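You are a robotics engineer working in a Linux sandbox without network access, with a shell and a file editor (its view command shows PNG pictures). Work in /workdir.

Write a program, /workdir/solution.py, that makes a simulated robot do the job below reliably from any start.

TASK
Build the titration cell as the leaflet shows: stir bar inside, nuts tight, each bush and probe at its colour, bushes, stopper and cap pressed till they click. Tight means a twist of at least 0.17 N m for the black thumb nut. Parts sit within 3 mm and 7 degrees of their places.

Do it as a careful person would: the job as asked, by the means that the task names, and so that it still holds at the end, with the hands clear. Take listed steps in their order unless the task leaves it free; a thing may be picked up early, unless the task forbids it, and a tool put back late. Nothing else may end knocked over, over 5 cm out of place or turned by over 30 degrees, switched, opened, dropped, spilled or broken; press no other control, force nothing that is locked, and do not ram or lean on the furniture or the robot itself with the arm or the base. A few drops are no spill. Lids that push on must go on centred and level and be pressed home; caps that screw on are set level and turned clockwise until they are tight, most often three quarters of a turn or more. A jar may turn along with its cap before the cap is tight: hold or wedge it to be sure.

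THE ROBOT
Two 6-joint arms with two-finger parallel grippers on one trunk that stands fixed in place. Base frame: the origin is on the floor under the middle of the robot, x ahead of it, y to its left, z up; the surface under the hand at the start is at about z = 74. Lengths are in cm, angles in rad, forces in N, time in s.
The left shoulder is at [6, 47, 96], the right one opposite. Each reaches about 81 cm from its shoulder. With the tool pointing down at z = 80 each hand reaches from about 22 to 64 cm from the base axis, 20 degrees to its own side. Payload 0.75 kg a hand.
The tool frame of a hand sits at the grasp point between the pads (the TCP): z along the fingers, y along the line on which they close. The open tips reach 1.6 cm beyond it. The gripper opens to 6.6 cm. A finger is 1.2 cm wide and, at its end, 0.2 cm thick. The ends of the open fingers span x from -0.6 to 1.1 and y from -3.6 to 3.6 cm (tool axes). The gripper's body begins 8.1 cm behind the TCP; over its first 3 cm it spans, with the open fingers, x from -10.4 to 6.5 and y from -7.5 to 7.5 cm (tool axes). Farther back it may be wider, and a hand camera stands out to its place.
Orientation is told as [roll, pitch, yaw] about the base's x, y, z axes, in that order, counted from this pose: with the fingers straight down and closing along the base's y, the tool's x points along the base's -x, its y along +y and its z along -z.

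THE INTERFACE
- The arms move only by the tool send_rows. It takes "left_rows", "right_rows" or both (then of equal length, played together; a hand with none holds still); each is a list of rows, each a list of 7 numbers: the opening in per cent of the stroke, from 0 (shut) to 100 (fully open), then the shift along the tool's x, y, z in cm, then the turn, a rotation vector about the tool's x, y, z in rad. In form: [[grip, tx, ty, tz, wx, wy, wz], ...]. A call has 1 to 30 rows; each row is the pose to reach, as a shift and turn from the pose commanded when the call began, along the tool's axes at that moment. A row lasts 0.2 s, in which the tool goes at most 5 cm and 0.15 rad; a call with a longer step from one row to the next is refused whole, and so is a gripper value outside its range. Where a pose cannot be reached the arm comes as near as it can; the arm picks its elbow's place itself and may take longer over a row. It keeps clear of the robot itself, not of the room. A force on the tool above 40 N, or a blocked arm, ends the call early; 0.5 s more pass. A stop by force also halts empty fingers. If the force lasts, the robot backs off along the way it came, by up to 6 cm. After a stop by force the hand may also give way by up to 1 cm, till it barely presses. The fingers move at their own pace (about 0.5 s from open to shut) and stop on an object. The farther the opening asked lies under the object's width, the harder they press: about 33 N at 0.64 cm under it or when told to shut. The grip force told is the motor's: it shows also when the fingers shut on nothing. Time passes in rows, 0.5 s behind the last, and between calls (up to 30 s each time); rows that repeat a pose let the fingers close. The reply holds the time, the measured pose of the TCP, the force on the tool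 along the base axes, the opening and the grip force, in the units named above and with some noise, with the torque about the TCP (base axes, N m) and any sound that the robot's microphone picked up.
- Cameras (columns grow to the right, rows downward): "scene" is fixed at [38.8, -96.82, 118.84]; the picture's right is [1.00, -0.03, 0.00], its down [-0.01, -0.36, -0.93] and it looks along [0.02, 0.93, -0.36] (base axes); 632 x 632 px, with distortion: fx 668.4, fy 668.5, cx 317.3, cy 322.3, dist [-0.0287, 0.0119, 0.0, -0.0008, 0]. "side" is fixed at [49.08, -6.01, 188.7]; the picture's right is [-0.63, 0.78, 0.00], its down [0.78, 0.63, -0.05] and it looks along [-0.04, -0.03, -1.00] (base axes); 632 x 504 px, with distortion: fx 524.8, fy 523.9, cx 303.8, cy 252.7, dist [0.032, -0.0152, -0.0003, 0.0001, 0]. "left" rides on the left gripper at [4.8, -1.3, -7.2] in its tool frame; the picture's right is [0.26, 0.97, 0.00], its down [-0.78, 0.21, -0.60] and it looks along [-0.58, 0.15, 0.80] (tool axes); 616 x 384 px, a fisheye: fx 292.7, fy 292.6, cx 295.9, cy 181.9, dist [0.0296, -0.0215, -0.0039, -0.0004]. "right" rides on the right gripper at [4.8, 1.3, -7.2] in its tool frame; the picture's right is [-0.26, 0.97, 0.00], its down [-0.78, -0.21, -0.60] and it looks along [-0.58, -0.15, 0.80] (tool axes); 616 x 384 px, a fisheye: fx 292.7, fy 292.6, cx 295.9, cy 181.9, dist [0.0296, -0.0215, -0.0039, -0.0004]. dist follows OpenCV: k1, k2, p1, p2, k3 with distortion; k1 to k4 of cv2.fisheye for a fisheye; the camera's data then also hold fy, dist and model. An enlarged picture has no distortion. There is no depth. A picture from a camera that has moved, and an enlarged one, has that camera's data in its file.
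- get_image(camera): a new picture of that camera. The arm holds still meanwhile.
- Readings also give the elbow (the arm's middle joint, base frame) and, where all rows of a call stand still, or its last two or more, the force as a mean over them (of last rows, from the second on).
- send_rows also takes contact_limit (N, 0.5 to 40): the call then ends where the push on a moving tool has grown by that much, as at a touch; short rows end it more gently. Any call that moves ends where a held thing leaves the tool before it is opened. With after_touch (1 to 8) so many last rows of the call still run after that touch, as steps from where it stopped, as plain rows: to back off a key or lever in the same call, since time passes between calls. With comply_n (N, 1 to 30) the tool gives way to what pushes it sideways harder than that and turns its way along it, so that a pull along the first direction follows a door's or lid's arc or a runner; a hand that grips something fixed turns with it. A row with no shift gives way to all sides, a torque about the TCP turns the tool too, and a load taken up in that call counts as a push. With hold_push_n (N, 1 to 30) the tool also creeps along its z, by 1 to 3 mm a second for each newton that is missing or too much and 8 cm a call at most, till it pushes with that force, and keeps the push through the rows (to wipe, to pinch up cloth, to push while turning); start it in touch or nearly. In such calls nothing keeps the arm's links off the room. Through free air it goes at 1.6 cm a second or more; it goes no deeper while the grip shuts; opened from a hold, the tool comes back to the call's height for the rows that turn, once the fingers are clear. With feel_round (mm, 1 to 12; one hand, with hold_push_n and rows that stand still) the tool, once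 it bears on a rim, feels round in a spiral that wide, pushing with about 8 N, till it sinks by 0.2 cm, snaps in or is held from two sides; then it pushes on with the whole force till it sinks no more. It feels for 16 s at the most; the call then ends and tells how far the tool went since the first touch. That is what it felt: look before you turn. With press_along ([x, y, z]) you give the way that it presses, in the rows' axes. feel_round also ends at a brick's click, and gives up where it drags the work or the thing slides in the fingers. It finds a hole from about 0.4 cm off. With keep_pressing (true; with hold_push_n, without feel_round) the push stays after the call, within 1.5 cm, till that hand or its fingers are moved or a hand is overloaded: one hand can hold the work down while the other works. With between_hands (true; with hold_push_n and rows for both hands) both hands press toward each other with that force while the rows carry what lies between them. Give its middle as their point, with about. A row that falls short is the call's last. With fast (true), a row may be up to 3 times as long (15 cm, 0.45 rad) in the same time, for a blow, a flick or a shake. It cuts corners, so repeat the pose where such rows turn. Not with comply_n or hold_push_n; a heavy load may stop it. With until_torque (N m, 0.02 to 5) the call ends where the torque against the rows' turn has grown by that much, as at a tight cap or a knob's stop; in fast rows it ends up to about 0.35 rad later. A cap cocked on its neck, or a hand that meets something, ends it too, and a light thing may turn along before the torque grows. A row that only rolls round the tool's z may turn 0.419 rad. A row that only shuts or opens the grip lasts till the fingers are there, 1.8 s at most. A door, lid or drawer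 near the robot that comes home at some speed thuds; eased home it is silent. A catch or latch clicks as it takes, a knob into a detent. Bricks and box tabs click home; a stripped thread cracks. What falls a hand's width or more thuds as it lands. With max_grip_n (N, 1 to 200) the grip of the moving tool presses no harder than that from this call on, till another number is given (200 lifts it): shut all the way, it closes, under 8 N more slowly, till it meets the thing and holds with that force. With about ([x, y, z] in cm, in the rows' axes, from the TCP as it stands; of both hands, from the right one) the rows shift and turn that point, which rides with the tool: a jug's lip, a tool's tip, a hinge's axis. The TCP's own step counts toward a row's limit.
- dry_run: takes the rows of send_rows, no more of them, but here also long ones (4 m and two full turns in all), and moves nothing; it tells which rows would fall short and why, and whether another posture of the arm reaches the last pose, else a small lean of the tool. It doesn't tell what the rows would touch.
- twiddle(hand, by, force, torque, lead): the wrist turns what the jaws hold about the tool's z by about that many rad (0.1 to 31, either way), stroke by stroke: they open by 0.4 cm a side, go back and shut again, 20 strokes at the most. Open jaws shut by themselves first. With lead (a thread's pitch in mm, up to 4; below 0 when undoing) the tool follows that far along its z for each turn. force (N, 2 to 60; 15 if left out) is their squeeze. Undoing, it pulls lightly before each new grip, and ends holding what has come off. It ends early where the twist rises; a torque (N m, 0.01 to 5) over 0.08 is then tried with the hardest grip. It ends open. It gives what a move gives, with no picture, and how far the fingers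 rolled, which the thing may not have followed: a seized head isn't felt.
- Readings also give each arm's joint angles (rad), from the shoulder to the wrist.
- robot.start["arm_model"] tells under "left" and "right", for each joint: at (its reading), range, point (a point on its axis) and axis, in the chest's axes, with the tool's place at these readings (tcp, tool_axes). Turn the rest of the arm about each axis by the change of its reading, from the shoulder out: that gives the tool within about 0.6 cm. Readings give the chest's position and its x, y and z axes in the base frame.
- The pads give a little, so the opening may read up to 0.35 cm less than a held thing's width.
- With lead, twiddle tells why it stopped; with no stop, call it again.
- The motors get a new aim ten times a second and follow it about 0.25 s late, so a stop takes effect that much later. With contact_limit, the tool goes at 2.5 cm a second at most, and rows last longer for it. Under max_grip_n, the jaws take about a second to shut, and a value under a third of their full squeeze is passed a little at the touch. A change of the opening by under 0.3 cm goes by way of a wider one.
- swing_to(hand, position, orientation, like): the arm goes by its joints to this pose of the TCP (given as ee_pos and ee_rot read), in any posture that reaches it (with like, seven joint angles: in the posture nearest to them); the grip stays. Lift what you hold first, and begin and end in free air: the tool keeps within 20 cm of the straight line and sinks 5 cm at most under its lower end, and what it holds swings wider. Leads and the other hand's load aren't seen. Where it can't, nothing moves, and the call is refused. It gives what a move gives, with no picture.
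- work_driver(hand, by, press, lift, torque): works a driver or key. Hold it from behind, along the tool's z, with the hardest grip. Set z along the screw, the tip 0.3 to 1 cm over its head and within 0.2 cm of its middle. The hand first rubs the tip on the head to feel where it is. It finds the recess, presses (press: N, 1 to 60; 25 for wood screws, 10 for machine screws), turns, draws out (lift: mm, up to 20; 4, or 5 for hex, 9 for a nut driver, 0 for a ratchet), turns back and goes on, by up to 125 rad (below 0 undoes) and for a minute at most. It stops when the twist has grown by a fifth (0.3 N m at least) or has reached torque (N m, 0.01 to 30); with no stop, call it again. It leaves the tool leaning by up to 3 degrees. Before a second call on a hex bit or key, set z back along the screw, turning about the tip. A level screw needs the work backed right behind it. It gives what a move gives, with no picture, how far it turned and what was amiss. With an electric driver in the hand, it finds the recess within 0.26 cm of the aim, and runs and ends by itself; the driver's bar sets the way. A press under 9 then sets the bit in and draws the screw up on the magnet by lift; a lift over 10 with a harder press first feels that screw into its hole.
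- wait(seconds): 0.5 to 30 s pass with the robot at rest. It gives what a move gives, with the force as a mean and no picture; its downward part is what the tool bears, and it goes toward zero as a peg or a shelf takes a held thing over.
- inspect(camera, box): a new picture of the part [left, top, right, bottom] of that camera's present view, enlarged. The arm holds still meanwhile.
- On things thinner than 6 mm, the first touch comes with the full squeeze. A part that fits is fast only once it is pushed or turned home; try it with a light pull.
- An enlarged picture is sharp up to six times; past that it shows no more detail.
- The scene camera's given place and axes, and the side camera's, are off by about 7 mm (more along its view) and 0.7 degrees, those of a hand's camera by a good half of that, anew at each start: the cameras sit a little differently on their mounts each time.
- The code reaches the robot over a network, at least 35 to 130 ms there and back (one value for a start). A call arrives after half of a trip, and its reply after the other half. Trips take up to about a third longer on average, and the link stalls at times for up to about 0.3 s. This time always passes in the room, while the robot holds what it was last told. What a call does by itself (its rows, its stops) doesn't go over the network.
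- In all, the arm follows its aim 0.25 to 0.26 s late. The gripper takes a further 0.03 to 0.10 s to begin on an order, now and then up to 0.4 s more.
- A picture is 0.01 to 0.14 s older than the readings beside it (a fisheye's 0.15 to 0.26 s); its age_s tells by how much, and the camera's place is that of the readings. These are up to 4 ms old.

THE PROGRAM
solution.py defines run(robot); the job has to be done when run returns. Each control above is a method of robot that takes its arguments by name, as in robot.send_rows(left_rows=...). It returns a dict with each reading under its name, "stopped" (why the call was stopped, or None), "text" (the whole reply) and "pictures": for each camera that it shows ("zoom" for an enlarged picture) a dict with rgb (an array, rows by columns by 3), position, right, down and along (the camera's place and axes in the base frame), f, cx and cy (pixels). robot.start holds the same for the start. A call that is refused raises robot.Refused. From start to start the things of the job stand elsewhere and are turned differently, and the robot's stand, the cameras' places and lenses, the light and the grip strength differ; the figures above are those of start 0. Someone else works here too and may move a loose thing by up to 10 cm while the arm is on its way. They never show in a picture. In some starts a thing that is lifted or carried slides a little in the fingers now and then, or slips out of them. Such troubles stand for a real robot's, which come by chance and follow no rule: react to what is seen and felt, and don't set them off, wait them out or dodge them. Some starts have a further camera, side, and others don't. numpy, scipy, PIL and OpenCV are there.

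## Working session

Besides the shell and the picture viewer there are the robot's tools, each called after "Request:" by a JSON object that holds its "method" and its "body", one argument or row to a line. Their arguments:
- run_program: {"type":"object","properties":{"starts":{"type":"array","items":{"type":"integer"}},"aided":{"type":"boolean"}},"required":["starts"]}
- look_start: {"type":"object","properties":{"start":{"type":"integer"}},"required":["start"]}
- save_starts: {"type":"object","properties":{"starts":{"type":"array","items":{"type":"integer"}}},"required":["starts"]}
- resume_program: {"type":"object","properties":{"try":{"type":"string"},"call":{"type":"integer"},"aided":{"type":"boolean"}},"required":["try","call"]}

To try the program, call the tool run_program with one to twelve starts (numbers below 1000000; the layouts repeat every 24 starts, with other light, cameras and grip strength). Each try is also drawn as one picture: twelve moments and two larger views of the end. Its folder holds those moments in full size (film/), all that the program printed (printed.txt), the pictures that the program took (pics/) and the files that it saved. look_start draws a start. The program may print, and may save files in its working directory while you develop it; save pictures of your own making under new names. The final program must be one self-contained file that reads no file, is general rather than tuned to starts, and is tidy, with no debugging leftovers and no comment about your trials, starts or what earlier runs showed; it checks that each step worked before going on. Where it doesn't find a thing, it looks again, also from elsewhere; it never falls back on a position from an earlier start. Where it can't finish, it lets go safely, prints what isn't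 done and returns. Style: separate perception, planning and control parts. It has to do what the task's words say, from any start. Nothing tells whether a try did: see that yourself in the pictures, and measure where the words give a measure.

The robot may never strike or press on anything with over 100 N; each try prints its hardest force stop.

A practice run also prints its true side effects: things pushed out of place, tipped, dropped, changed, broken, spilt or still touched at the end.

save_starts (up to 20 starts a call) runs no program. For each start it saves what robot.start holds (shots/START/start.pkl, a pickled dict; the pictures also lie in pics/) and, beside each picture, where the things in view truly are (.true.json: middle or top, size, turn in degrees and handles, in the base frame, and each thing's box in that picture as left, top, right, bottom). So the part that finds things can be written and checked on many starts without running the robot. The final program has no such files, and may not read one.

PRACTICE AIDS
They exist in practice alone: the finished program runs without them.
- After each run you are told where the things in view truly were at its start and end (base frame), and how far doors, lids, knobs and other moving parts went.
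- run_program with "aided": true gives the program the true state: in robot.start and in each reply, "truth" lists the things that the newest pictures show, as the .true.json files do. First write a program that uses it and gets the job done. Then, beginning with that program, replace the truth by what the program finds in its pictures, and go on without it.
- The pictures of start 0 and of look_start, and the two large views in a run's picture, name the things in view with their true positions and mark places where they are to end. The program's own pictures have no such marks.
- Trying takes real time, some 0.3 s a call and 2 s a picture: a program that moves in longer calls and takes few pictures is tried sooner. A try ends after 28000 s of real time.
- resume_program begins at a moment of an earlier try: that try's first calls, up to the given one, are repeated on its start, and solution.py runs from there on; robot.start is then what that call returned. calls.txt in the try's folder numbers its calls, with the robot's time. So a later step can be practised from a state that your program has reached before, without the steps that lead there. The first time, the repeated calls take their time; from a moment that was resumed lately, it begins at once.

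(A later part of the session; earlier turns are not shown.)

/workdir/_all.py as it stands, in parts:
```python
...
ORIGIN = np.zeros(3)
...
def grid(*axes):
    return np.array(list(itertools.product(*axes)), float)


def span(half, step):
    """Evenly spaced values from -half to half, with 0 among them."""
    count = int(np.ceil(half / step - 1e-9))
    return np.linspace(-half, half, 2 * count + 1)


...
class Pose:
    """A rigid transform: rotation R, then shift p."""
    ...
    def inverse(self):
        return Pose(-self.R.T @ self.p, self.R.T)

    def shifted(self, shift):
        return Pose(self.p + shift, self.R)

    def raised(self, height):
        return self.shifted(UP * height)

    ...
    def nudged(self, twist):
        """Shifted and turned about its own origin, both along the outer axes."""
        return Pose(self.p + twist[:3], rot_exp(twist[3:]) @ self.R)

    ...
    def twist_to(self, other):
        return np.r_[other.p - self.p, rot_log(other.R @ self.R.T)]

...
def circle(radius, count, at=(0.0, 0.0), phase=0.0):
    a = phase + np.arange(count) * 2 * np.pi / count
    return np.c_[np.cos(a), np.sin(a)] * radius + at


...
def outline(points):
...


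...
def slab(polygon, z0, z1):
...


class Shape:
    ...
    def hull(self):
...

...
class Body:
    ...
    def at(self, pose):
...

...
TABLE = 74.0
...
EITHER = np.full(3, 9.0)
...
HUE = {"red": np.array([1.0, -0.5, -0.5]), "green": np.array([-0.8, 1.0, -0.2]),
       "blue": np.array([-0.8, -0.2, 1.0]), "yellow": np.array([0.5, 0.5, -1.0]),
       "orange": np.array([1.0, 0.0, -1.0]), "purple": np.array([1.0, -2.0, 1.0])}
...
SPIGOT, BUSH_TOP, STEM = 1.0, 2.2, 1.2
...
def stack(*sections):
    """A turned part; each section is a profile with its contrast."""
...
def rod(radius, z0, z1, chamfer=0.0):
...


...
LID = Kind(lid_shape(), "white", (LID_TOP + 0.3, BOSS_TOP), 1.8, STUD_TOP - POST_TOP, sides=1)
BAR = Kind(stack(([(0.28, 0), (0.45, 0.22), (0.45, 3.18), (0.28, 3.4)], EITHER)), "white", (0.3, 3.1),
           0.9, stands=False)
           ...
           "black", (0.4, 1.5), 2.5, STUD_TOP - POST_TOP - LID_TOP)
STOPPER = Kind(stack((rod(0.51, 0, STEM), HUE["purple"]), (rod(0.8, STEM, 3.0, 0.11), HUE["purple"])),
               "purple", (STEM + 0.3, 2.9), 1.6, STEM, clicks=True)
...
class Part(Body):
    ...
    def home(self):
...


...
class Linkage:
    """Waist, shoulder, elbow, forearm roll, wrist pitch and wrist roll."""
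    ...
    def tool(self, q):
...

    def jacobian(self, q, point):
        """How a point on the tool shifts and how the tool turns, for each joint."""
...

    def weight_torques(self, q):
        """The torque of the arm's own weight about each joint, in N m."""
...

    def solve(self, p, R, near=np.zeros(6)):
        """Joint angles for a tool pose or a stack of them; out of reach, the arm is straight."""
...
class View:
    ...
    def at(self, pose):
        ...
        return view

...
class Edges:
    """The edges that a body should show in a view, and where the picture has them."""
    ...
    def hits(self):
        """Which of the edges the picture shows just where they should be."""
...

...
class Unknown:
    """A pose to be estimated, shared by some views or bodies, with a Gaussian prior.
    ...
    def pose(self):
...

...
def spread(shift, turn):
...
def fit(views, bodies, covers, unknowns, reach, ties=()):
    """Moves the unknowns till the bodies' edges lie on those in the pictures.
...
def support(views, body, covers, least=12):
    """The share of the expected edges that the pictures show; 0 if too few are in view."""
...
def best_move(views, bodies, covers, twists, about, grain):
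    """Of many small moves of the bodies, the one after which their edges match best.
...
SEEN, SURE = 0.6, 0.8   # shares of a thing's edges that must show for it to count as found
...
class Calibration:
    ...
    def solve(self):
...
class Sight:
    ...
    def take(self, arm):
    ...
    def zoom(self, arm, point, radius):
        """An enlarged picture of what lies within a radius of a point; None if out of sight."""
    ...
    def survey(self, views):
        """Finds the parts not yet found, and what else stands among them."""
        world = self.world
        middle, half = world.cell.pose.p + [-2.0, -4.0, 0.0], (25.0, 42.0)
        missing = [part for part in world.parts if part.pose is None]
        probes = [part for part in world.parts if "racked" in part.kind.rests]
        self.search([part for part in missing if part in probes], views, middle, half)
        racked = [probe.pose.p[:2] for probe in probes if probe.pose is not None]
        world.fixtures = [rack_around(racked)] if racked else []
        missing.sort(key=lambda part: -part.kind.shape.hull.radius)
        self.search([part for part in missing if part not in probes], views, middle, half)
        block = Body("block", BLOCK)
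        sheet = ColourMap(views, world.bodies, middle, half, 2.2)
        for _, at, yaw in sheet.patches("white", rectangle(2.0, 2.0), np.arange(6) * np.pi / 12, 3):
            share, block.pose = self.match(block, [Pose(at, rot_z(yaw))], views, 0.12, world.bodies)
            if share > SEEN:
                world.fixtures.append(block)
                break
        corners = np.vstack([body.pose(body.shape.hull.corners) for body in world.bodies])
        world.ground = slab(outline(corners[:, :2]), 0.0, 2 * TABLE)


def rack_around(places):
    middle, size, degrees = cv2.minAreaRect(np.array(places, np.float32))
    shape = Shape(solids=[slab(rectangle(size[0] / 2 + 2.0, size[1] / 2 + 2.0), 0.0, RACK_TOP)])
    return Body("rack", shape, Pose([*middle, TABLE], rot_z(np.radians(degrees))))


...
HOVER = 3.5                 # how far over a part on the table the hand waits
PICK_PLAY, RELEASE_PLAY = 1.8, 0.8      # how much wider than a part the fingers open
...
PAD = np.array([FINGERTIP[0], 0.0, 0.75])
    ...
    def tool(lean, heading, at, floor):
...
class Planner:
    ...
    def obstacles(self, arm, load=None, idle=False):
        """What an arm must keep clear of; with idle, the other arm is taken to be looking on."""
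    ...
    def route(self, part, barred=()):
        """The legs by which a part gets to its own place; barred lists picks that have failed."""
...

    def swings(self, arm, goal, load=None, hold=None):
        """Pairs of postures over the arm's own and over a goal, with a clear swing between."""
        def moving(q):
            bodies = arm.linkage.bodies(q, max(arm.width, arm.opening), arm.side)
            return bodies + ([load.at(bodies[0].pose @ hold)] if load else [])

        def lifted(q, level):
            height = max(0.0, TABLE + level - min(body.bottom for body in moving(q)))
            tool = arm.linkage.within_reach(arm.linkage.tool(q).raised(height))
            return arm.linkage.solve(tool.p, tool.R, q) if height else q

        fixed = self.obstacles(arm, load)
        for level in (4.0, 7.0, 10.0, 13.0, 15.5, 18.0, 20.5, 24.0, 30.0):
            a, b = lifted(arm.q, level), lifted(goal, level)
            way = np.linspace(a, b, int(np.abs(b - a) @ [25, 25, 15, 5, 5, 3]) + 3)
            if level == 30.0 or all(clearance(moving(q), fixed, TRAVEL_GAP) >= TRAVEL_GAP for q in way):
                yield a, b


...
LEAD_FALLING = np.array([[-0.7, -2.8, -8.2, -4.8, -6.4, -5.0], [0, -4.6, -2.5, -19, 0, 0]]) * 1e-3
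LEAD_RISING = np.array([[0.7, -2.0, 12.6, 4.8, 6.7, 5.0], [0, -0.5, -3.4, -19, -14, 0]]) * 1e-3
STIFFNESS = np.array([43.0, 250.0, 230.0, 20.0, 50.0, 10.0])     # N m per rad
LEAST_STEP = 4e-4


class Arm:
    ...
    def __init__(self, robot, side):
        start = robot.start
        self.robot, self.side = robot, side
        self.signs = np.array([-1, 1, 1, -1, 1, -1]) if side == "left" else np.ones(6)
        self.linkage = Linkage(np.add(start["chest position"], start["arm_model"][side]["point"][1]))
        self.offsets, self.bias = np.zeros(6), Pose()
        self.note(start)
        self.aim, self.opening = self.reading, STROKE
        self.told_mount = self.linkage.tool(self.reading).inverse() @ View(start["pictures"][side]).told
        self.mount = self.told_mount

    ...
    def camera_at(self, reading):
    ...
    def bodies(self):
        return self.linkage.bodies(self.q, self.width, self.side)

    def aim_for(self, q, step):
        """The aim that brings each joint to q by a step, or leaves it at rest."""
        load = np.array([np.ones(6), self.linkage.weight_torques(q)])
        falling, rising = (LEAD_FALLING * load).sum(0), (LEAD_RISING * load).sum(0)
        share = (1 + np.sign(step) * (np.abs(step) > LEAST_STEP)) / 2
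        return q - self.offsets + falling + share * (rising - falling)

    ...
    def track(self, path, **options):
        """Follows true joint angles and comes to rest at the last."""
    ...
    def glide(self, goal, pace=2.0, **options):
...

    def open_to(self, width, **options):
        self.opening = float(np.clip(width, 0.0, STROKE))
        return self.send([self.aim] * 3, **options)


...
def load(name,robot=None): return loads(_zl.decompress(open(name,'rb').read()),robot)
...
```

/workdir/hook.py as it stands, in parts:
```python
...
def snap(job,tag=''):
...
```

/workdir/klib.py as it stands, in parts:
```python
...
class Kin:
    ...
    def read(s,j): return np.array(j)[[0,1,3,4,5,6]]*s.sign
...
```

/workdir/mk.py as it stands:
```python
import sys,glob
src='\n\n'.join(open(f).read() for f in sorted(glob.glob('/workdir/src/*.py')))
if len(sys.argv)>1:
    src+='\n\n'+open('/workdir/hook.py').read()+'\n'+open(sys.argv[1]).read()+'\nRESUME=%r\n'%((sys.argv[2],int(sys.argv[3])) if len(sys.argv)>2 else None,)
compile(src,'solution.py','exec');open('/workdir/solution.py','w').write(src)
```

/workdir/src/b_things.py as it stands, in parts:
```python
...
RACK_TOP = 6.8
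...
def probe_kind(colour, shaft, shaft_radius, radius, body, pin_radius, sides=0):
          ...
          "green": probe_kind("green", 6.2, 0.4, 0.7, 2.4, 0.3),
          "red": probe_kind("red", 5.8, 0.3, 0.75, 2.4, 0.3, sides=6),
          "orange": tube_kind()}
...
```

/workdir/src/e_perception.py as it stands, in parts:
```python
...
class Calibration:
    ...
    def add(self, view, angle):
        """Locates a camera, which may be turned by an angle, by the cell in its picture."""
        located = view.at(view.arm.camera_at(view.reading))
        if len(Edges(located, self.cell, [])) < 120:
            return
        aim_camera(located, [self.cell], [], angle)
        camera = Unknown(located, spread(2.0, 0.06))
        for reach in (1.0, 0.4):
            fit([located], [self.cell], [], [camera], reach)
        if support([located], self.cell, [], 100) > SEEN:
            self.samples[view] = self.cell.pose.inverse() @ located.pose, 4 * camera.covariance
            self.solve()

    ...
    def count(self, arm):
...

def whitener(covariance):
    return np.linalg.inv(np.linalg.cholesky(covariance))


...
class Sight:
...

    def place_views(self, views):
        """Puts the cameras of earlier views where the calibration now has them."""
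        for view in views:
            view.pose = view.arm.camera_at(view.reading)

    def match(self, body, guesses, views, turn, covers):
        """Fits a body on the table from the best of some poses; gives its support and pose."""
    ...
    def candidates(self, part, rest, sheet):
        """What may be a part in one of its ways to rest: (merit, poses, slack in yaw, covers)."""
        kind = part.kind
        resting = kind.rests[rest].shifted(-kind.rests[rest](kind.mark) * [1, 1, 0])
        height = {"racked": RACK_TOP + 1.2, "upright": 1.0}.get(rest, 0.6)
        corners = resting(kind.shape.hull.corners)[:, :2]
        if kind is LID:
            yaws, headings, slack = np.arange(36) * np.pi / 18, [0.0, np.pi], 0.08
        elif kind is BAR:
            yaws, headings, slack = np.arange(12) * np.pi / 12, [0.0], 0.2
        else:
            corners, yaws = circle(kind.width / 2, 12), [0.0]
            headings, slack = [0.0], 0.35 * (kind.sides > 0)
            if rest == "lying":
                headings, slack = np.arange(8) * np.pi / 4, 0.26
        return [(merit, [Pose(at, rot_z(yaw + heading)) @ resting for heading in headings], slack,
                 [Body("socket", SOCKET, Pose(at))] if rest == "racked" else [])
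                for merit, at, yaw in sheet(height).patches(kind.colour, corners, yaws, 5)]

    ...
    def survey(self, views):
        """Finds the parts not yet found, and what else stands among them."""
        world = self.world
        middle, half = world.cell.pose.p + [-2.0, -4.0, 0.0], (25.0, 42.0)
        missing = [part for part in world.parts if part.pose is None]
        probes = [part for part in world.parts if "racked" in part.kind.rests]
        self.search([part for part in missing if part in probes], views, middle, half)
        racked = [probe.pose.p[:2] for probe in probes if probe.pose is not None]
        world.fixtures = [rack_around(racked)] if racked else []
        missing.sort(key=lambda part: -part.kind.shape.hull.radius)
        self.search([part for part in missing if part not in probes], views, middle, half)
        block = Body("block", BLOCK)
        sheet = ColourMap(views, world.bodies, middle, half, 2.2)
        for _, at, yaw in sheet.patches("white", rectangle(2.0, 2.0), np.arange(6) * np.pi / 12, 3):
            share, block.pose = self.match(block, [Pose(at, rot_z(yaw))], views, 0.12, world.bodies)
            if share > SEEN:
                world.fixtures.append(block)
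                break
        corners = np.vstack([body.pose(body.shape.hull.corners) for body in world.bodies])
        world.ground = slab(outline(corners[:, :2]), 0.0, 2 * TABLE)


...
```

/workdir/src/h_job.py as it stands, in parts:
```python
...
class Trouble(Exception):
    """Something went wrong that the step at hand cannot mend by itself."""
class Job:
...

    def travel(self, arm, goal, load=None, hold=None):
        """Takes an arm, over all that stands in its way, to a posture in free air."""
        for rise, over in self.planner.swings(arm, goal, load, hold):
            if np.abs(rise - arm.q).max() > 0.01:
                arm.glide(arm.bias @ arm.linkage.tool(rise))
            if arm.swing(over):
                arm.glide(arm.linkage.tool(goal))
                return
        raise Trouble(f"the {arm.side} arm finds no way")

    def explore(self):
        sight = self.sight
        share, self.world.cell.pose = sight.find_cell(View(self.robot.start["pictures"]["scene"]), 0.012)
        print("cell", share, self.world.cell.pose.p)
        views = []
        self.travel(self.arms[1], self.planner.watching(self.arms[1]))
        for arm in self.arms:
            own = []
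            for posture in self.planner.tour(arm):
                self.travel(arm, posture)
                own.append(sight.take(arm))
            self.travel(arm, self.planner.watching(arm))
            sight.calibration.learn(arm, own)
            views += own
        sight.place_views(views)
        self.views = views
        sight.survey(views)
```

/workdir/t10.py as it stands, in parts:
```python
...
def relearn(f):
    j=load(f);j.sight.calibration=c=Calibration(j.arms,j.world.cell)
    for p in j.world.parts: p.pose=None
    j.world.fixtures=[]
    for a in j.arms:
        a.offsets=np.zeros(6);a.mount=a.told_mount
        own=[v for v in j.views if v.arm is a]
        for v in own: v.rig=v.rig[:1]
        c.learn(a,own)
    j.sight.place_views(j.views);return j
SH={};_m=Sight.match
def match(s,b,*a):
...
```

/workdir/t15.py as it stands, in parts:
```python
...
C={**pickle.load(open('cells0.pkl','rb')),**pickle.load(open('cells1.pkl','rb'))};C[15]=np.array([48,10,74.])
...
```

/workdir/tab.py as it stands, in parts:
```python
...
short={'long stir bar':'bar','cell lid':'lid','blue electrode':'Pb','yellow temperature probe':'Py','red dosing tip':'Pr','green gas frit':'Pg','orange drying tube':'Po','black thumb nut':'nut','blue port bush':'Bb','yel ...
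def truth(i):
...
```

```bash
cd /workdir; export OMP_NUM_THREADS=1; cat > t19.py <<'E'
from dev import *
L=Linkage(np.zeros(3))
log=pickle.load(open(f'runs/{sys.argv[1]}/log.pkl','rb'))
for e,n in zip(log,log[1:]):
    if e.get('name') not in('send_rows','swing_to') or not n.get('before') or not int(sys.argv[2])<=e['n']<=int(sys.argv[3]): continue
    s=e['kw'].get('hand') or ('left' if 'left_rows' in e['kw'] else 'right')
    a0,r0=e['before'][s][:2];a1,r1=n['before'][s][:2];ld=np.array([np.ones(6),L.weight_torques(r1)])
    lo,hi=(LEAD_FALLING*ld).sum(0),(LEAD_RISING*ld).sum(0)
    f=lambda v:' '.join(f'{x*1e3:5.0f}' for x in v)
    print(e['n'],s[0],e['name'][:5],len(e['kw'].get(s+'_rows',[])),'q5 %.2f'%r1[4],'| moved',f(r1-r0),'| lead-mid',f(a1-r1-(lo+hi)/2),'| half',f((hi-lo)/2),'| F',np.array(e['r'][s+'_ft_force']))
E
python3 t19.py 011_start2 60 140 | head -60
```

```text
61 l swing 0 q5 -0.05 | moved   325   761  -541   450  -159  -463 | lead-mid     3    18   -12   163    -2  -153 | half     1    16     9     5     3     5 | F [-9.5  5.7  4. ]
62 l send_ 3 q5 -0.09 | moved     0    55   -11    28   -45   -17 | lead-mid     3    15    -7     9    -3   -10 | half     1    16     9     5     3     5 | F [-8.9  5.2  5.5]
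68 l send_ 4 q5 0.01 | moved    -3  -118    13    68   102   -77 | lead-mid    -2   -12     3   207     2  -203 | half     1    16     9     5     3     5 | F [11.3 -7.5 -6.9]
69 l swing 0 q5 1.49 | moved    -3   432 -1108  -239  1480   246 | lead-mid     1    22   -16    -2    11     2 | half     1    19     9     5     6     5 | F [-18.1  10.   -0.4]
70 l send_ 4 q5 1.43 | moved    -0    92   -31     9   -63    -6 | lead-mid     2     9    15    -2   -16    -2 | half     1    19     9     5     6     5 | F [-17.9   9.2   3.5]
76 l send_ 4 q5 1.51 | moved     0   -88     1    -0    80    -0 | lead-mid    -0   -21    13    -0    -8     0 | half     1    19     9     5     6     5 | F [-2.3  0.9 -5.8]
77 l swing 0 q5 -0.30 | moved  -322  -791  1814    89 -1811   -82 | lead-mid    -0   -12     8     2    -4    -0 | half     1    11     9     5     3     5 | F [ 5.4 -7.2 -7.1]
78 l send_ 4 q5 -0.49 | moved     6   199    -9   -17  -190    28 | lead-mid    -5    13    -9   -23    -8    17 | half     1    11    10     5     3     5 | F [-4.4  4.1  5.7]
80 l send_ 3 q5 -0.41 | moved    -0  -100    16     9    86   -13 | lead-mid     0   -14     2    12    11   -10 | half     1    11     9     5     3     5 | F [ 5.5 -5.6 -9.3]
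81 l swing 0 q5 0.99 | moved   -16   243  -842   -91  1398    84 | lead-mid    -3    13    -5    -1     2    -3 | half     1    15     9     5     6     5 | F [-8.6  9.7  0.6]
82 l send_ 3 q5 0.94 | moved    -0    37    14     4   -52    -4 | lead-mid    -3    14    12     4    -9    -8 | half     1    16     9     5     6     5 | F [ 2.1 -0.1  5.1]
84 l send_ 3 q5 0.99 | moved    -1   -38   -16     1    52    -4 | lead-mid     1   -15    -7    -1     5     4 | half     1    15     9     5     6     5 | F [ 2.3 -3.9 -5.8]
85 l swing 0 q5 -0.31 | moved    86  -167   674    81 -1302   -78 | lead-mid     2   -12     6     2    -7    -4 | half     1    12     9     5     3     5 | F [ 7.  -7.1 -8.1]
86 l send_ 3 q5 -0.39 | moved     2    80    -8    -5   -80    10 | lead-mid     0    14   -11   -16    -0    10 | half     1    13     9     5     3     5 | F [-4.5  4.6  5.3]
88 l send_ 4 q5 -0.23 | moved    -1  -167     5    38   164   -47 | lead-mid     1   -11    -9    12    -1    -6 | half     1    12     9     5     3     5 | F [ 2.4 -2.  -7.3]
89 l swing 0 q5 1.18 | moved    -9   350  -954  -119  1405   115 | lead-mid    -2    18   -12    -1     7     2 | half     1    17     9     5     6     5 | F [-12.   11.3  -0.3]
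90 l send_ 4 q5 1.07 | moved     1    70    37     3  -105    -3 | lead-mid    -3    15    14     5   -12    -5 | half     1    17     9     5     6     5 | F [ 1.5 -1.3  3.7]
92 l swing 0 q5 0.15 | moved   -63  -831   908  -233  -920   233 | lead-mid    -3   -12    13    -1   -10     1 | half     1    10     9     5     3     5 | F [ 9.5 -7.7 -0.8]
93 l send_ 2 q5 0.15 | moved    -0    -2     3     0    -0     0 | lead-mid    -3   -10    10     8   -10    -8 | half     1     9     9     5     3     5 | F [ 8.3 -7.2  0. ]
94 r swing 0 q5 -0.33 | moved    97   739  -253  -481  -436   482 | lead-mid     0    14    -8    -4    -9     2 | half     1    12     9     5     3     5 | F [-5.3 -6.3  4.7]
95 r send_ 3 q5 -0.42 | moved     1   111   -12    33   -99   -35 | lead-mid    -2    14    -8    -2    -8     1 | half     1    13     9     5     3     5 | F [-5.8 -4.9  4.9]
97 r send_ 5 q5 -0.23 | moved     1  -202    10   -77   192    81 | lead-mid    -1    -5   -10    13    -4   -13 | half     1    12     9     5     3     5 | F [-0.6 -0.3 -6.8]
98 r swing 0 q5 1.10 | moved    13   281  -814   161  1332  -163 | lead-mid     1    18   -13     6     9    -3 | half     1    16     9     5     6     5 | F [-10.7 -11.2  -0.6]
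99 r send_ 2 q5 1.06 | moved    -0    20    16     7   -35     6 | lead-mid    -0    16     3    -1     2     1 | half     1    16     9     5     6     5 | F [2.5 2.9 4.4]
101 r send_ 2 q5 1.10 | moved    -2   -22   -14     0    35    -2 | lead-mid     2   -14   -10    -0     7     2 | half     1    16     9     5     6     5 | F [-0.6  0.6 -7.3]
102 r swing 0 q5 -0.27 | moved  -264  -304   877  -152 -1369   139 | lead-mid    -3   -12     8    -6    -5     6 | half     1    11     9     5     3     5 | F [ 9.6  5.5 -7.3]
103 r send_ 4 q5 -0.43 | moved     0   170    -7    57  -162   -60 | lead-mid    -3    12    -8    -1    -9    -0 | half     1    12     9     5     3     5 | F [-6.3 -3.9  6.8]
105 r send_ 6 q5 -0.17 | moved     1  -257    -8  -101   264   110 | lead-mid    -0   -10    -9   -26     1    22 | half     1    11     9     5     3     5 | F [ 0.7 -0.3 -9.8]
106 r swing 0 q5 1.17 | moved    13   340  -877   193  1336  -195 | lead-mid     2    15    -6     2     3    -2 | half     1    16     9     5     6     5 | F [-12.5  -7.7  -0.4]
107 r send_ 5 q5 1.01 | moved     1    82    73    -4  -156     7 | lead-mid     0    15     8    -3    -4    -0 | half     1    16     9     5     6     5 | F [2.9 0.6 4.8]
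109 r send_ 5 q5 1.17 | moved    -1   -82   -76    -2   159     4 | lead-mid     1   -17    -3     2    -1    -4 | half     1    16     9     5     6     5 | F [ 0.   0.8 -6.3]
110 r swing 0 q5 -0.27 | moved  -197  -516  1161  -187 -1441   165 | lead-mid    -3   -10    11    -2   -12     2 | half     1     9     9     5     3     5 | F [ 9.5  2.5 -5.5]
111 r send_ 6 q5 -0.65 | moved    -3   362     8   114  -375  -120 | lead-mid    -0    12   -11    -6    -4     3 | half     1    10    10     5     3     5 | F [-5.2 -2.8  6.9]
113 r send_ 3 q5 -0.52 | moved     3  -139    17    -6   128    13 | lead-mid    -3   -10     5   -14     1    10 | half     1     9    10     5     3     5 | F [ 6.5  2.3 -9.7]
114 r swing 0 q5 0.85 | moved    24   177  -753    86  1372   -75 | lead-mid     1    13    -8     4     3    -4 | half     1    14     9     5     6     5 | F [-10.5  -4.7   0.6]
115 r send_ 3 q5 0.78 | moved     0    52    21    -1   -77    -4 | lead-mid    -0    16     5     0    -2     4 | half     1    14     9     5     6     5 | F [ 1.  -0.1  4.1]
117 r send_ 6 q5 1.02 | moved    -1  -160   -81    -2   240     1 | lead-mid     1   -10    -7     1     1     1 | half     1    13     9     5     6     5 | F [-0.2  0.2 -6.9]
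118 r swing 0 q5 -0.12 | moved    -2   -39   382  -260 -1141   265 | lead-mid    -1   -12     8   -28    -7    35 | half     1    12     9     5     3     5 | F [10.5  3.7 -5.3]
119 r send_ 2 q5 -0.17 | moved     0    34     8    41   -45   -41 | lead-mid    -0    13     7     3    -1     2 | half     1    12     9     5     3     5 | F [-2.4  0.2  2.8]
121 r send_ 3 q5 -0.06 | moved     2   -93   -25  -289   109   296 | lead-mid     1   -13    -7   -32     4    29 | half     1    12     9     5     4     5 | F [ 1.9 -2.5 -7.2]
122 r swing 0 q5 1.40 | moved    15   507 -1149   508  1455  -508 | lead-mid    -0    19   -12     5     8    -3 | half     1    17     9     5     6     5 | F [-20.1  -7.7  -3.2]
123 r send_ 3 q5 1.34 | moved    -0    14    47     1   -59     2 | lead-mid    -1    16     8    -1    -5     5 | half     1    17     9     5     6     5 | F [1.3 0.1 4.9]
125 r send_ 5 q5 1.49 | moved    -1   -16  -135     1   151    -2 | lead-mid     1   -18     0    -1    -2     3 | half     1    17     9     5     6     5 | F [ 7.9  3.8 -4.8]
126 r swing 0 q5 0.06 | moved  -109  -530  1169   622 -1428  -621 | lead-mid    -3   -12    10    73    -5   -73 | half     1    12     9     5     4     5 | F [12.2  1.7 -5.2]
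127 r send_ 4 q5 0.00 | moved    -0   116    45    13   -59   -16 | lead-mid    -0     8    13  -538    -6   538 | half     1    13     9     5     4     5 | F [ 1.8 -1.5  2.7]
129 r send_ 4 q5 0.14 | moved    -2  -102   -38  -653   141   652 | lead-mid     2   -13    -8     1     3    -1 | half     1    12     9     5     4     5 | F [ 0.9 -0.9 -8.1]
130 r swing 0 q5 1.45 | moved    13   577 -1195    19  1306   -16 | lead-mid     2    15    -6     1     2    -3 | half     1    18     9     5     6     5 | F [-21.8  -6.5  -3.1]
131 r send_ 2 q5 1.40 | moved     1    -0    41    -5   -46     2 | lead-mid     1    18     5    -3    -2     5 | half     1    18     9     5     6     5 | F [4.8 0.9 4.1]
133 r send_ 2 q5 1.43 | moved     1   -21   -14    -3    31     3 | lead-mid    -1    -1   -31     3    15    -3 | half     1    18     9     5     6     5 | F [ 2.   0.3 -6.6]
134 r swing 0 q5 -0.03 | moved   128  -503  1166  -858 -1469   857 | lead-mid    -1   -14     9   -81    -8    83 | half     1    13     9     5     4     5 | F [11.5  5.2 -6.1]
135 r send_ 3 q5 -0.10 | moved    -6    55    19   495   -70  -499 | lead-mid     3    14     7    13    -2    -9 | half     1    13     9     5     3     5 | F [1.9 1.4 4.1]
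137 r send_ 3 q5 -0.04 | moved     4   -60   -14  -187    67   192 | lead-mid    -0   -11   -10  -214    -0   213 | half     1    12     9     5     4     5 | F [ 1.8 -2.8 -7. ]
138 r swing 0 q5 1.58 | moved    18   681 -1484   550  1619  -553 | lead-mid     0    12     1     8    -0    -2 | half     1    19     9     5     6     5 | F [-21.3  -8.8  -3.5]
139 r send_ 3 q5 1.55 | moved     0    46   -14     5   -28     6 | lead-mid    -1     3    24     3   -21     2 | half     1    19     9     5     6     5 | F [-22.5 -10.1  -2.5]
```

```bash
cd /workdir; export OMP_NUM_THREADS=1; cat > t20.py <<'E'
from dev import *
import glob
L=Linkage(np.zeros(3));X=[];Y=[];W=[]
for f in glob.glob('runs/*/log.pkl'):
  log=pickle.load(open(f,'rb'))
  for e,n in zip(log,log[1:]):
    if e.get('name') not in('send_rows','swing_to') or not n.get('before') or e['r']['stopped']: continue
    s=e['kw'].get('hand') or ('left' if 'left_rows' in e['kw'] else 'right')
    a1,r1=n['before'][s][:2]
    if abs(r1[4])<0.3 or r1[2]<0.9: continue
    J=L.jacobian(r1,L.tool(r1).p);J[:3]/=100
    X.append(a1-r1);Y.append(-J.T@np.r_[e['r'][s+'_ft_force'],e['r'][s+'_wrist_torque']]);W.append(L.weight_torques(r1))
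X,Y,W=map(np.array,(X,Y,W));print(len(X))
for k in range(6):
    A=np.c_[Y[:,k],W[:,k]+1e-9,np.ones(len(X))];c=np.linalg.lstsq(A,X[:,k],rcond=None)[0]
    print(k,'K',1/c[0],'w',c[1]*1e3,'c',c[2]*1e3,'res mrad',np.std(A@c-X[:,k])*1e3,'sd',X[:,k].std()*1e3,'tau sd',Y[:,k].std())
E
python3 t20.py
```

```text
Traceback (most recent call last):
  File "/workdir/t20.py", line 7, in <module>
    if e.get('name') not in('send_rows','swing_to') or not n.get('before') or e['r']['stopped']: continue
       ^^^^^
AttributeError: 'tuple' object has no attribute 'get'
```

```bash
cd /workdir; export OMP_NUM_THREADS=1; sed -i "s#runs/\*/log.pkl#runs/0[01][901]*/log.pkl#" t20.py; python3 t20.py
```

```text
202
0 K 2376.167587490127 w 3.860253046036877e-11 c 0.038602526625877834 res mrad 2.1858139388765516 sd 2.202871695622824 tau sd 0.6501375681786566
1 K 368.067037652376 w -1.3611107126914128 c -7.53786608488232 res mrad 12.14581149890331 sd 12.839447649014968 tau sd 1.1278166055645125
2 K 406.0648104820465 w -0.6516740281182278 c -4.595778870339121 res mrad 3.943222782929675 sd 8.41049310778492 tau sd 3.016688223856005
3 K 347.55349398459896 w -26.319444148135776 c -0.05826705908205151 res mrad 5.199186034504076 sd 6.462499896221727 tau sd 0.2206854699201333
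4 K -673.4498973993217 w -12.35638192453304 c 0.16980476368717246 res mrad 4.495876427368229 sd 5.519428354370964 tau sd 1.9049241268672477
5 K -24.801328135668456 w -285.66367631654845 c 0.30513460271326776 res mrad 5.372551428379706 sd 5.736465335418721 tau sd 0.049665373197653226
```

```bash
cd /workdir; export OMP_NUM_THREADS=1; cat > t21.py <<'E'
from t15 import *
D={}
for i in range(24):
    c=np.array([round((C[i][0]-3)/5)*5+3,round(C[i][1]/5)*5,74])
    for t in tab.truth(i): D.setdefault(tab.short[t['name']],[]).append(t['centre']-c)
for k,v in D.items(): v=np.array(v);print(k,len(v),v.min(0)[:2],v.max(0)[:2],np.sort(v[:,0])[-4:])
E
python3 t21.py
```

```text
bar 24 [-20.6  -9.9] [-6. 23.] [-10.6  -9.6  -9.2  -6. ]
lid 24 [ 3.6 18.9] [11.1 34.5] [10.1 10.5 10.8 11.1]
Pb 24 [  4.4 -27.9] [ 13.  -16.7] [11.1 11.2 11.3 13. ]
Py 24 [ -1.1 -26.5] [  8.3 -14.5] [7.2 7.7 8.1 8.3]
Pr 24 [ -0.3 -31.1] [  7.8 -18.7] [7.  7.3 7.3 7.8]
Pg 24 [  2.8 -23.2] [ 13.7 -12.2] [12.7 13.3 13.6 13.7]
Po 24 [  2.3 -32.6] [ 12.9 -21.3] [12.4 12.6 12.9 12.9]
nut 48 [-21.6   7.9] [-5.3 33.5] [-9.4 -8.3 -5.4 -5.3]
Bb 24 [-20.1  12.4] [ 2.6 33.2] [-2.3 -1.8 -1.   2.6]
By 24 [-20.3   4.6] [ 1.1 30.4] [-2.8 -0.3  0.6  1.1]
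Br 24 [-16.8 -19.1] [ 3.8 -3.7] [-1.2 -0.2  2.2  3.8]
Bg 24 [-17.5 -39.7] [ 11.  -16.3] [ 1.7  6.2  7.2 11. ]
Bo 24 [-16.9  -1.7] [ 4.  19.9] [-3.8 -2.4  0.5  4. ]
cap 24 [-20.8 -38.8] [ -3.3 -17. ] [-6.9 -6.8 -5.9 -3.3]
stop 24 [-21.2 -28.7] [-4.1  3. ] [-9.6 -9.3 -7.5 -4.1]
```

```bash
cd /workdir; export OMP_NUM_THREADS=1; python3 - <<'E'
import re
def sub(f,a,b,n=1):
    s=open(f).read();assert s.count(a)>=1,(f,a);open(f,'w').write(s.replace(a,b) if n==0 else s.replace(a,b,n))
f='src/b_things.py'
sub(f,'probe_kind("red", 5.8, 0.3, 0.75, 2.4','probe_kind("red", 5.8, 0.3, 0.7, 2.4')
f='src/e_perception.py'
sub(f,'''        located = view.at(view.arm.camera_at(view.reading))
''','''        located = placed(view).at(view.pose)
''')
sub(f,'''def whitener(covariance):''','''def placed(view):
    """Puts a hand camera's view, and the fingers in it, where the calibration now has them."""
    view.pose = view.arm.camera_at(view.reading)
    view.rig = [fingers.at(view.arm.mount.inverse()) for fingers in view.rig]
    return view


def whitener(covariance):''')
sub(f,'''    def place_views(self, views):
        """Puts the cameras of earlier views where the calibration now has them."""
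        for view in views:
            view.pose = view.arm.camera_at(view.reading)

''','')
sub(f,'{"racked": RACK_TOP + 1.2,','{"racked": RACK_TOP + 0.7,')
sub(f,'world.cell.pose.p + [-2.0, -4.0, 0.0], (25.0, 42.0)','world.cell.pose.p + [-5.0, -3.0, 0.0], (21.0, 42.0)')
sub('src/h_job.py','''        sight.place_views(views)
        self.views = views
        sight.survey(views)''','''        self.views = views
        sight.survey([placed(view) for view in views])''')
sub('t10.py','j.sight.place_views(j.views);','[placed(v) for v in j.views];')
E
(python3 t10.py 009_start0 009_start1 009_start2 > a.log 2>&1 &);  python3 t10.py 009_start15 009_start18 009_start22; sleep 5; cat a.log
```

```text
009_start15 cell [48.    9.69 74.  ] -0.006 [9, 8] 10.2
   bar(0.1,-0.2|0.80) lid(0.2,-0.4|0.77) nut(0.1,-0.1|0.88) nut(0.1,-0.2|0.88) Bb(0.2,-0.3|0.95) Bo(-0.1,-0.1|0.82) Bg(-0.3,-0.3|0.79) Br(-0.1,-0.2|0.87) By(0.2,-0.1|0.88) stop(-0.2,-0.1|0.70) Pb(-0.1,-0.3|0.92) Py(-0.1,-0.3|0.92) Pg(-0.0,-0.4|0.98) Pr(-0.2,-0.3|0.94) Po(-0.2,-0.4|0.85) cap(-0.3,-0.1|0.95) [('rack', [56.9, -8.4]), ('block', [32.9, -7.0])] 11.0
009_start18 cell [ 42.52 -10.08  74.  ] -0.006 [8, 8] 8.7
   bar(-0.4,-0.2|0.89) lid(-0.4,-0.1|0.87) nut(-0.4,0.0|0.93) nut(-0.3,0.0|0.87) Bb(-0.3,-0.0|0.83) Bo(-0.4,0.0|0.89) Bg(-0.7,-0.1|0.78) Br(-0.6,-0.1|0.85) By(-0.5,-0.1|0.90) stop(-0.6,-0.1|0.69) Pb(-0.6,-0.2|0.90) Py(-0.7,-0.1|0.91) Pg(-0.6,-0.1|0.86) Pr(-0.6,-0.1|0.88) Po(-0.6,-0.2|0.82) cap(-0.6,-0.1|0.89) [('rack', [47.5, -37.2]), ('block', [27.4, -27.1])] 9.1
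009_start22 cell [47.7   0.06 74.  ] 0.0 [8, 8] 8.8
   bar(-0.2,0.1|0.90) lid(-0.4,0.1|0.80) nut(-0.4,0.1|0.85) nut(-0.3,0.1|0.85) Bb(-0.4,0.1|0.90) Bo(-0.3,0.1|0.90) Bg(-0.3,0.1|0.82) Br(-0.3,0.1|0.91) By(-0.3,0.1|0.86) stop(-0.3,0.1|0.67) Pb(-0.2,0.2|0.97) Py(-0.3,0.2|0.94) Pg(-0.2,0.1|0.98) Pr(-0.3,0.1|0.98) Po(-0.2,0.1|0.87) cap(-0.3,0.1|0.94) [('rack', [52.8, -24.4]), ('block', [32.7, -16.6])] 11.9
009_start0 cell [48.13  0.06 74.  ] -0.003 [8, 8] 10.1
   bar(0.2,0.3|0.66) lid(0.0,0.0|0.75) nut(0.1,-0.0|0.94) nut(0.1,-0.0|0.93) Bb(0.1,0.1|0.93) Bo(-0.0,0.1|0.81) Bg(-0.1,0.1|0.81) Br(0.2,0.1|0.89) By(0.1,0.0|0.87) stop(0.1,0.2|0.61) Pb(0.1,0.1|0.93) Py(-0.0,0.1|0.95) Pg(0.1,0.1|1.00) Pr(0.0,0.1|0.95) Po(-0.0,0.1|0.88) cap(0.1,0.1|0.98) [('rack', [51.1, -26.5]), ('block', [33.0, -16.8])] 10.7
009_start1 cell [58.08 -4.85 74.  ] 0.001 [7, 8] 8.6
   bar(-0.2,0.3|0.80) lid(-0.1,0.2|0.86) nut(-0.0,0.2|0.96) nut(-0.1,0.2|0.88) Bb(-0.0,0.2|0.84) Bo(0.0,0.2|0.89) Bg(0.1,0.1|0.78) Br(0.0,0.2|0.86) By(0.0,0.2|0.89) stop(0.1,0.1|0.70) Pb(0.2,0.2|0.93) Py(0.1,0.2|0.96) Pg(0.1,0.2|0.96) Pr(0.1,0.2|0.89) Po(0.1,0.2|0.87) cap(0.1,0.1|0.91) [('rack', [64.0, -22.6]), ('block', [43.1, -21.8])] 9.6
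009_start2 cell [53.12 -5.28 74.  ] -0.003 [8, 8] 9.3
   bar(0.1,-0.3|0.68) lid(0.1,-0.3|0.84) nut(0.2,-0.1|0.95) nut(0.1,-0.1|0.92) Bb(0.2,-0.2|0.83) Bo(0.1,-0.1|0.89) Bg(0.0,-0.2|0.82) Br(0.1,-0.3|0.83) By(0.2,-0.2|0.89) stop(0.0,-0.3|0.75) Pb(0.3,-0.3|0.89) Py(0.1,-0.2|0.94) Pg(0.2,-0.2|0.94) Pr(0.1,-0.2|0.86) Po(-0.0,-0.2|0.84) cap(0.0,-0.2|0.97) [('rack', [61.1, -23.2]), ('block', [38.0, -22.2])] 10.0
```

```bash
cd /workdir; export OMP_NUM_THREADS=1; cat > ed.py <<'E'
def sub(f,a,b,n=1):
    f=f if '/' in f or f.endswith('.py') else __import__('glob').glob(f'/workdir/src/{f}_*.py')[0]
    s=open(f).read();assert s.count(a)>=1,(f,a);open(f,'w').write(s.replace(a,b) if n==0 else s.replace(a,b,n))
E
python3 - <<'E'
from ed import sub
sub('b','''stack((rod(0.51, 0, STEM), HUE["purple"]), (rod(0.8, STEM, 3.0, 0.11), HUE["purple"]))''','''stack((rod(0.51, 0, STEM), EITHER), (rod(0.79, STEM, 2.96), HUE["purple"]))''')
sub('e','''def rack_around(places):''','''    def spot(self, part, view):
        """Locates a loose part from close by; False if it is no longer where it was."""
        covers = [body for body in self.world.bodies if body is not part]
        turn = 0.1 if part.kind.sides or part.pose.tilt > 0.5 else 0.0
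        share, pose = self.match(part, [part.pose], [view], turn, covers)
        if share > SEEN:
            body, tilt = part.at(pose), 0.015 if "racked" in part.kind.rests else 1e-4
            fit([view], [body], covers, [Unknown(body, spread((0.5, 0.5, 0.02), (tilt, tilt, turn + 1e-4)))], 0.1)
            part.pose = body.pose
        debug("spot", part.name, share, [view], [part], covers)
        return share > SEEN

    def landmarks(self, part):
        """The things by which the cameras are located when a part is brought to its seat."""
        cell = self.world.cell
        fitted = [other for other in self.world.parts if other.fitted and other.kind is not BAR]
        return [body for body in [cell] * (part.host is cell) + fitted if body is not part]

    def locate(self, view, landmarks, covers):
        """Moves a view's pose to where the landmarks match; gives it as an unknown."""
        camera = Unknown(view, spread(0.2, 0.008))
        shifts = grid(span(0.6, 0.1), span(0.6, 0.1), span(0.4, 0.4)) @ view.pose.R.T
        twist, _ = best_move([view], landmarks, covers, np.c_[shifts, 0 * shifts], ORIGIN, 0.1)
        view.pose = view.pose.nudged(-twist)
        fit([view], landmarks, covers, [camera], 0.15)
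        return camera

    def look_at_seat(self, arm, part, pose):
        """Enlarged pictures of a part at a pose over its seat, from its own arm and the other."""
        corners = np.vstack([pose(part.shape.hull.corners), part.home(part.shape.hull.corners[:1])])
        middle = (corners.min(0) + corners.max(0)) / 2
        radius = max(4.5, np.linalg.norm(corners - middle, axis=1).max() + 1.5)
        other = self.arms[1 - self.arms.index(arm)]
        return [self.zoom(eye, middle, radius) or self.take(eye) for eye in (arm, other)]

    def gauge(self, arm, part):
        """Measures how an arm holds a part and where it is to the seat; False if that fails."""
        held = part.at(arm.tool @ arm.hold)
        own, far = views = self.look_at_seat(arm, part, held.pose)
        landmarks = self.landmarks(part)
        covers = [body for body in self.world.bodies if body is not part] + [held]
        cameras = [self.locate(view, landmarks, covers) for view in views]
        expected = arm.mount.inverse() @ arm.hold
        held.pose = own.pose @ expected
        for size in (0.8, 0.2):
            shifts = grid(*[span(size, size / 5)] * 3, [0], [0], [0])
            held.pose = held.pose.nudged(best_move(views, [held], covers, shifts, ORIGIN, size / 5)[0])
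        load = Unknown(held, spread(9.0, 1.0))
        tie = (cameras[0], load, expected, spread(0.3, 0.06), np.eye(3))
        for reach in (0.3, 0.08):
            fit(views, [held, *landmarks], covers, [*cameras, load], reach, [tie])
        shares = [support(views, held, covers), *(joint_support(view, landmarks, covers) for view in views)]
        debug("gauge", part.name, shares, views, [held, *landmarks], covers)
        if min(shares) < 0.45:
            return False
        arm.bias = own.pose @ arm.camera_at(own.reading).inverse()
        arm.hold = arm.tool.inverse() @ held.pose
        return True


def joint_support(view, bodies, covers):
    return float(np.mean(np.concatenate([Edges(view, body, covers).hits() for body in bodies] + [[0]])))


def rack_around(places):''')
sub('e','''        world.ground = slab(outline(corners[:, :2]), 0.0, 2 * TABLE)


    def spot''','''        world.ground = slab(outline(corners[:, :2]), 0.0, 2 * TABLE)

    def spot''')
sub('g','''        self.offsets, self.bias = np.zeros(6), Pose()
''','''        self.offsets, self.bias = np.zeros(6), Pose()
        self.trim = np.zeros((2, 6))
        self.load, self.hold = None, None
''')
sub('g','''        return self.linkage.bodies(self.q, self.width, self.side)
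''','''        return [body.at(self.bias @ body.pose)
                for body in self.linkage.bodies(self.q, self.width, self.side)]
''')
sub('g','''    def aim_for(self, q, step):
        """The aim that brings each joint to q by a step, or leaves it at rest."""
        load = np.array([np.ones(6), self.linkage.weight_torques(q)])
        falling, rising = (LEAD_FALLING * load).sum(0), (LEAD_RISING * load).sum(0)
''','''    def leads(self, q):
        """How far the aims lead the joints while these fall and while they rise."""
        load = np.array([np.ones(6), self.linkage.weight_torques(q)])
        return (np.array([LEAD_FALLING, LEAD_RISING]) * load).sum(1) + self.trim

    def aim_for(self, q, step):
        """The aim that brings each joint to q by a step, or leaves it at rest."""
        falling, rising = self.leads(q)
''')
sub('g','''    def open_to(self''','''    def step_to(self, goal, point, tolerance):
        """The step of those joints that bring a point of the tool surest to its goal.

        Each joint that moves lands a little off, so the others are better left at rest.
        """
        at = self.tool @ Pose(point)
        miss = at.twist_to(goal @ Pose(point)) / tolerance
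        jacobian = self.linkage.jacobian(self.q, self.bias.inverse()(at.p)) / tolerance[:, None]
        best = (np.inf, None)
        for moving in grid(*[(0, 1)] * 6)[1:]:
            columns = jacobian * moving
            step = np.linalg.solve(columns.T @ columns + np.eye(6) / 0.1 ** 2, columns.T @ miss)
            risk = ((columns @ step - miss) ** 2).sum() + ((columns * LANDING_NOISE) ** 2).sum()
            best = min(best, (risk, step), key=lambda option: option[0])
        return best[1], np.linalg.norm(miss)

    def settle(self, goal, point, tolerance, tries=5):
        """Trims the tool, in free air, till a point of it is within a tolerance of its goal."""
        for _ in range(tries):
            step, miss = self.step_to(goal, point, np.array(tolerance))
            debug("settle", miss, (self.tool @ Pose(point)).twist_to(goal @ Pose(point)), step)
            if miss < 1.0:
                return True
            start, target = self.q, self.q + step
            self.track([target])
            for sense, trim in zip((-1, 1), self.trim):
                trim += 0.5 * np.clip(target - self.q, -0.008, 0.008) * (sense * step > LEAST_STEP)
        return False

    def open_to(self''')
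sub('g','''LEAST_STEP = 4e-4
''','''LANDING_NOISE = np.array([1.5, 2.5, 3.0, 2.5, 2.5, 2.5]) * 1e-3
LEAST_STEP = 4e-4
''')
sub('f','def swings(self, arm, goal, load=None, hold=None):','def swings(self, arm, goal):')
sub('f','([load.at(bodies[0].pose @ hold)] if load else [])','([arm.load.at(bodies[0].pose @ arm.hold)] if arm.load else [])')
sub('f','fixed = self.obstacles(arm, load)\n        for level','fixed = self.obstacles(arm, arm.load)\n        for level')
sub('h','def travel(self, arm, goal, load=None, hold=None):','def travel(self, arm, goal):')
sub('h','swings(arm, goal, load, hold)','swings(arm, goal)')
E
cat >> src/h_job.py <<'E'

    def reach(self, arm, tool):
        """Takes an arm to a tool pose, once the other one looks on."""
        other = self.arms[1 - self.arms.index(arm)]
        watching = self.planner.watching(other)
        if np.linalg.norm(other.tool.p - other.linkage.tool(watching).p) > 2.0:
            self.travel(other, watching)
        self.travel(arm, arm.linkage.solve(tool.p, tool.R))

    def pick(self, part, leg):
        arm, width = leg.arm, part.kind.width
        hold = leg.pick.inverse() @ part.pose
        arm.opening = width + PICK_PLAY
        self.reach(arm, leg.pick.raised(HOVER))
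        if not self.sight.spot(part, self.sight.zoom(arm, part.middle, part.shape.hull.radius + 2.0)):
            raise Trouble(f"the {part.name} is not where it was")
        tool = part.pose @ hold.inverse()
        arm.glide(tool.raised(HOVER))
        arm.glide(tool)
        arm.settle(tool, PAD, spread((0.12, 0.12, 0.15), 0.03))
        arm.open_to(0.0)
        print("width", arm.width, "hold", hold.twist_to(arm.tool.inverse() @ part.pose))
        if abs(arm.width + 0.15 - width) > 0.4:
            raise Trouble(f"the fingers missed the {part.name}")
        hold = arm.tool.inverse() @ part.pose
        arm.load, arm.hold = part, hold.shifted(-hold(part.kind.mark) * [0, 1, 0])
        arm.glide(arm.tool.raised(leg.start.rise))

    def release(self, arm, rise):
        part = arm.load
        arm.track([arm.q])
        part.pose = arm.tool @ arm.hold
        arm.open_to(part.kind.width + RELEASE_PLAY)
        arm.load = None
        arm.glide(arm.tool.raised(rise))
E
cat >> hook.py <<'E'
VERBOSE=set(); SHOTS=[0]
def debug(tag,*a):
    if tag in('spot','gauge','check'):
        name,share,views,bodies,covers=a;SHOTS[0]+=1;ims=[]
        print(f'  {tag}#{SHOTS[0]}',name,np.round(share,2))
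        if PICS:
            for v in views:
                im=np.ascontiguousarray(v.rgb).copy()
                for b in bodies:
                    e=Edges(v,b,covers)
                    for p,w in zip(e.pixels,e.hits() if len(e) else []): cv2.circle(im,(int(round(p[0]*16)),int(round(p[1]*16))),12,(0,255,0) if w else (255,0,255),-1,cv2.LINE_AA,4)
                ims.append(np.pad(im[::-1,::-1],((0,616-im.shape[0]),(0,0),(0,0))))
            cv2.imwrite(f'dbg_{SHOTS[0]:03d}.jpg',np.hstack(ims)[:,:,::-1],[1,92])
    elif tag in VERBOSE: print('  ',tag,*[np.array2string(np.array(x)*(1e3 if tag=='settle' and k==2 else 1),precision=3 if k<2 else 0,suppress_small=True) for k,x in enumerate(a)])
PICS=True
E
python3 t10.py 009_start2 009_start0
cat > x/bar.py <<'E'
STATE='/workdir/v/009_start2.bin'
VERBOSE={'settle'}
def main(job):
    job.views=None;job.sight.calibration=None
    for a in job.arms: a.trim=np.zeros((2,6));a.load=a.hold=None
    P={p.name:p for p in job.world.parts}
    bar=P['stir bar'];leg=job.planner.route(bar)[0];arm=leg.arm
    job.pick(bar,leg)
    goal=leg.end.pose
    job.reach(arm,(goal@arm.hold.inverse()).raised(leg.end.rise))
    job.sight.gauge(arm,bar)
    arm.glide(goal@arm.hold.inverse());print('bar at',(arm.tool@arm.hold)(BAR.mark)-bar.home.p,arm.force)
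    job.release(arm,leg.end.rise);bar.fitted=True
    job.sight.zoom(job.arms[1-job.arms.index(arm)],bar.home.p,7)
    lid=P['lid']
    while 1:
        legs=job.planner.route(lid);leg=legs[0];arm=leg.arm
        job.pick(lid,leg)
        if len(legs)==1: break
        tool=leg.end.pose@arm.hold.inverse()
        job.reach(arm,tool.raised(HOVER));arm.glide(tool.raised(-0.2));job.release(arm,HOVER);lid.pose=leg.end.pose
    job.reach(arm,(lid.home@arm.hold.inverse()).raised(leg.end.rise))
    snap(job)
    for k in range(2):
        h=arm.hold
        job.sight.gauge(arm,lid);print(h.twist_to(arm.hold),(arm.tool@arm.hold).twist_to(lid.home),arm.bias.twist_to(Pose()))
        arm.glide((lid.home@arm.hold.inverse()).raised(LID.entry+0.4))
        arm.settle((lid.home@arm.hold.inverse()).raised(LID.entry+0.4),arm.hold.p,spread((0.07,0.07,0.15),(0.015,0.015,0.008)))
    snap(job)
E
python3 mk.py x/bar.py 009_start2 60
```

```text
009_start2 cell [53.12 -5.28 74.  ] -0.003 [8, 8] 9.8
   bar(0.1,-0.3|0.68) lid(0.1,-0.3|0.84) nut(0.2,-0.1|0.95) nut(0.1,-0.1|0.92) Bb(0.2,-0.2|0.83) Bo(0.1,-0.1|0.89) Bg(0.0,-0.2|0.82) Br(0.1,-0.3|0.83) By(0.2,-0.2|0.89) stop(0.1,-0.3|0.76) Pb(0.3,-0.3|0.89) Py(0.1,-0.2|0.94) Pg(0.2,-0.2|0.94) Pr(0.1,-0.2|0.86) Po(-0.0,-0.2|0.84) cap(0.0,-0.2|0.97) [('rack', [61.1, -23.2]), ('block', [38.0, -22.2])] 10.0
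009_start0 cell [48.13  0.06 74.  ] -0.003 [8, 8] 9.6
   bar(0.2,0.3|0.66) lid(0.0,0.0|0.75) nut(0.1,-0.0|0.94) nut(0.1,-0.0|0.93) Bb(0.1,0.1|0.93) Bo(-0.0,0.1|0.81) Bg(-0.1,0.1|0.81) Br(0.2,0.1|0.89) By(0.1,0.0|0.87) stop(0.1,0.1|0.74) Pb(0.1,0.1|0.93) Py(-0.0,0.1|0.95) Pg(0.1,0.1|1.00) Pr(0.0,0.1|0.95) Po(-0.0,0.1|0.88) cap(0.1,0.1|0.98) [('rack', [51.1, -26.5]), ('block', [33.0, -16.8])] 11.2
```

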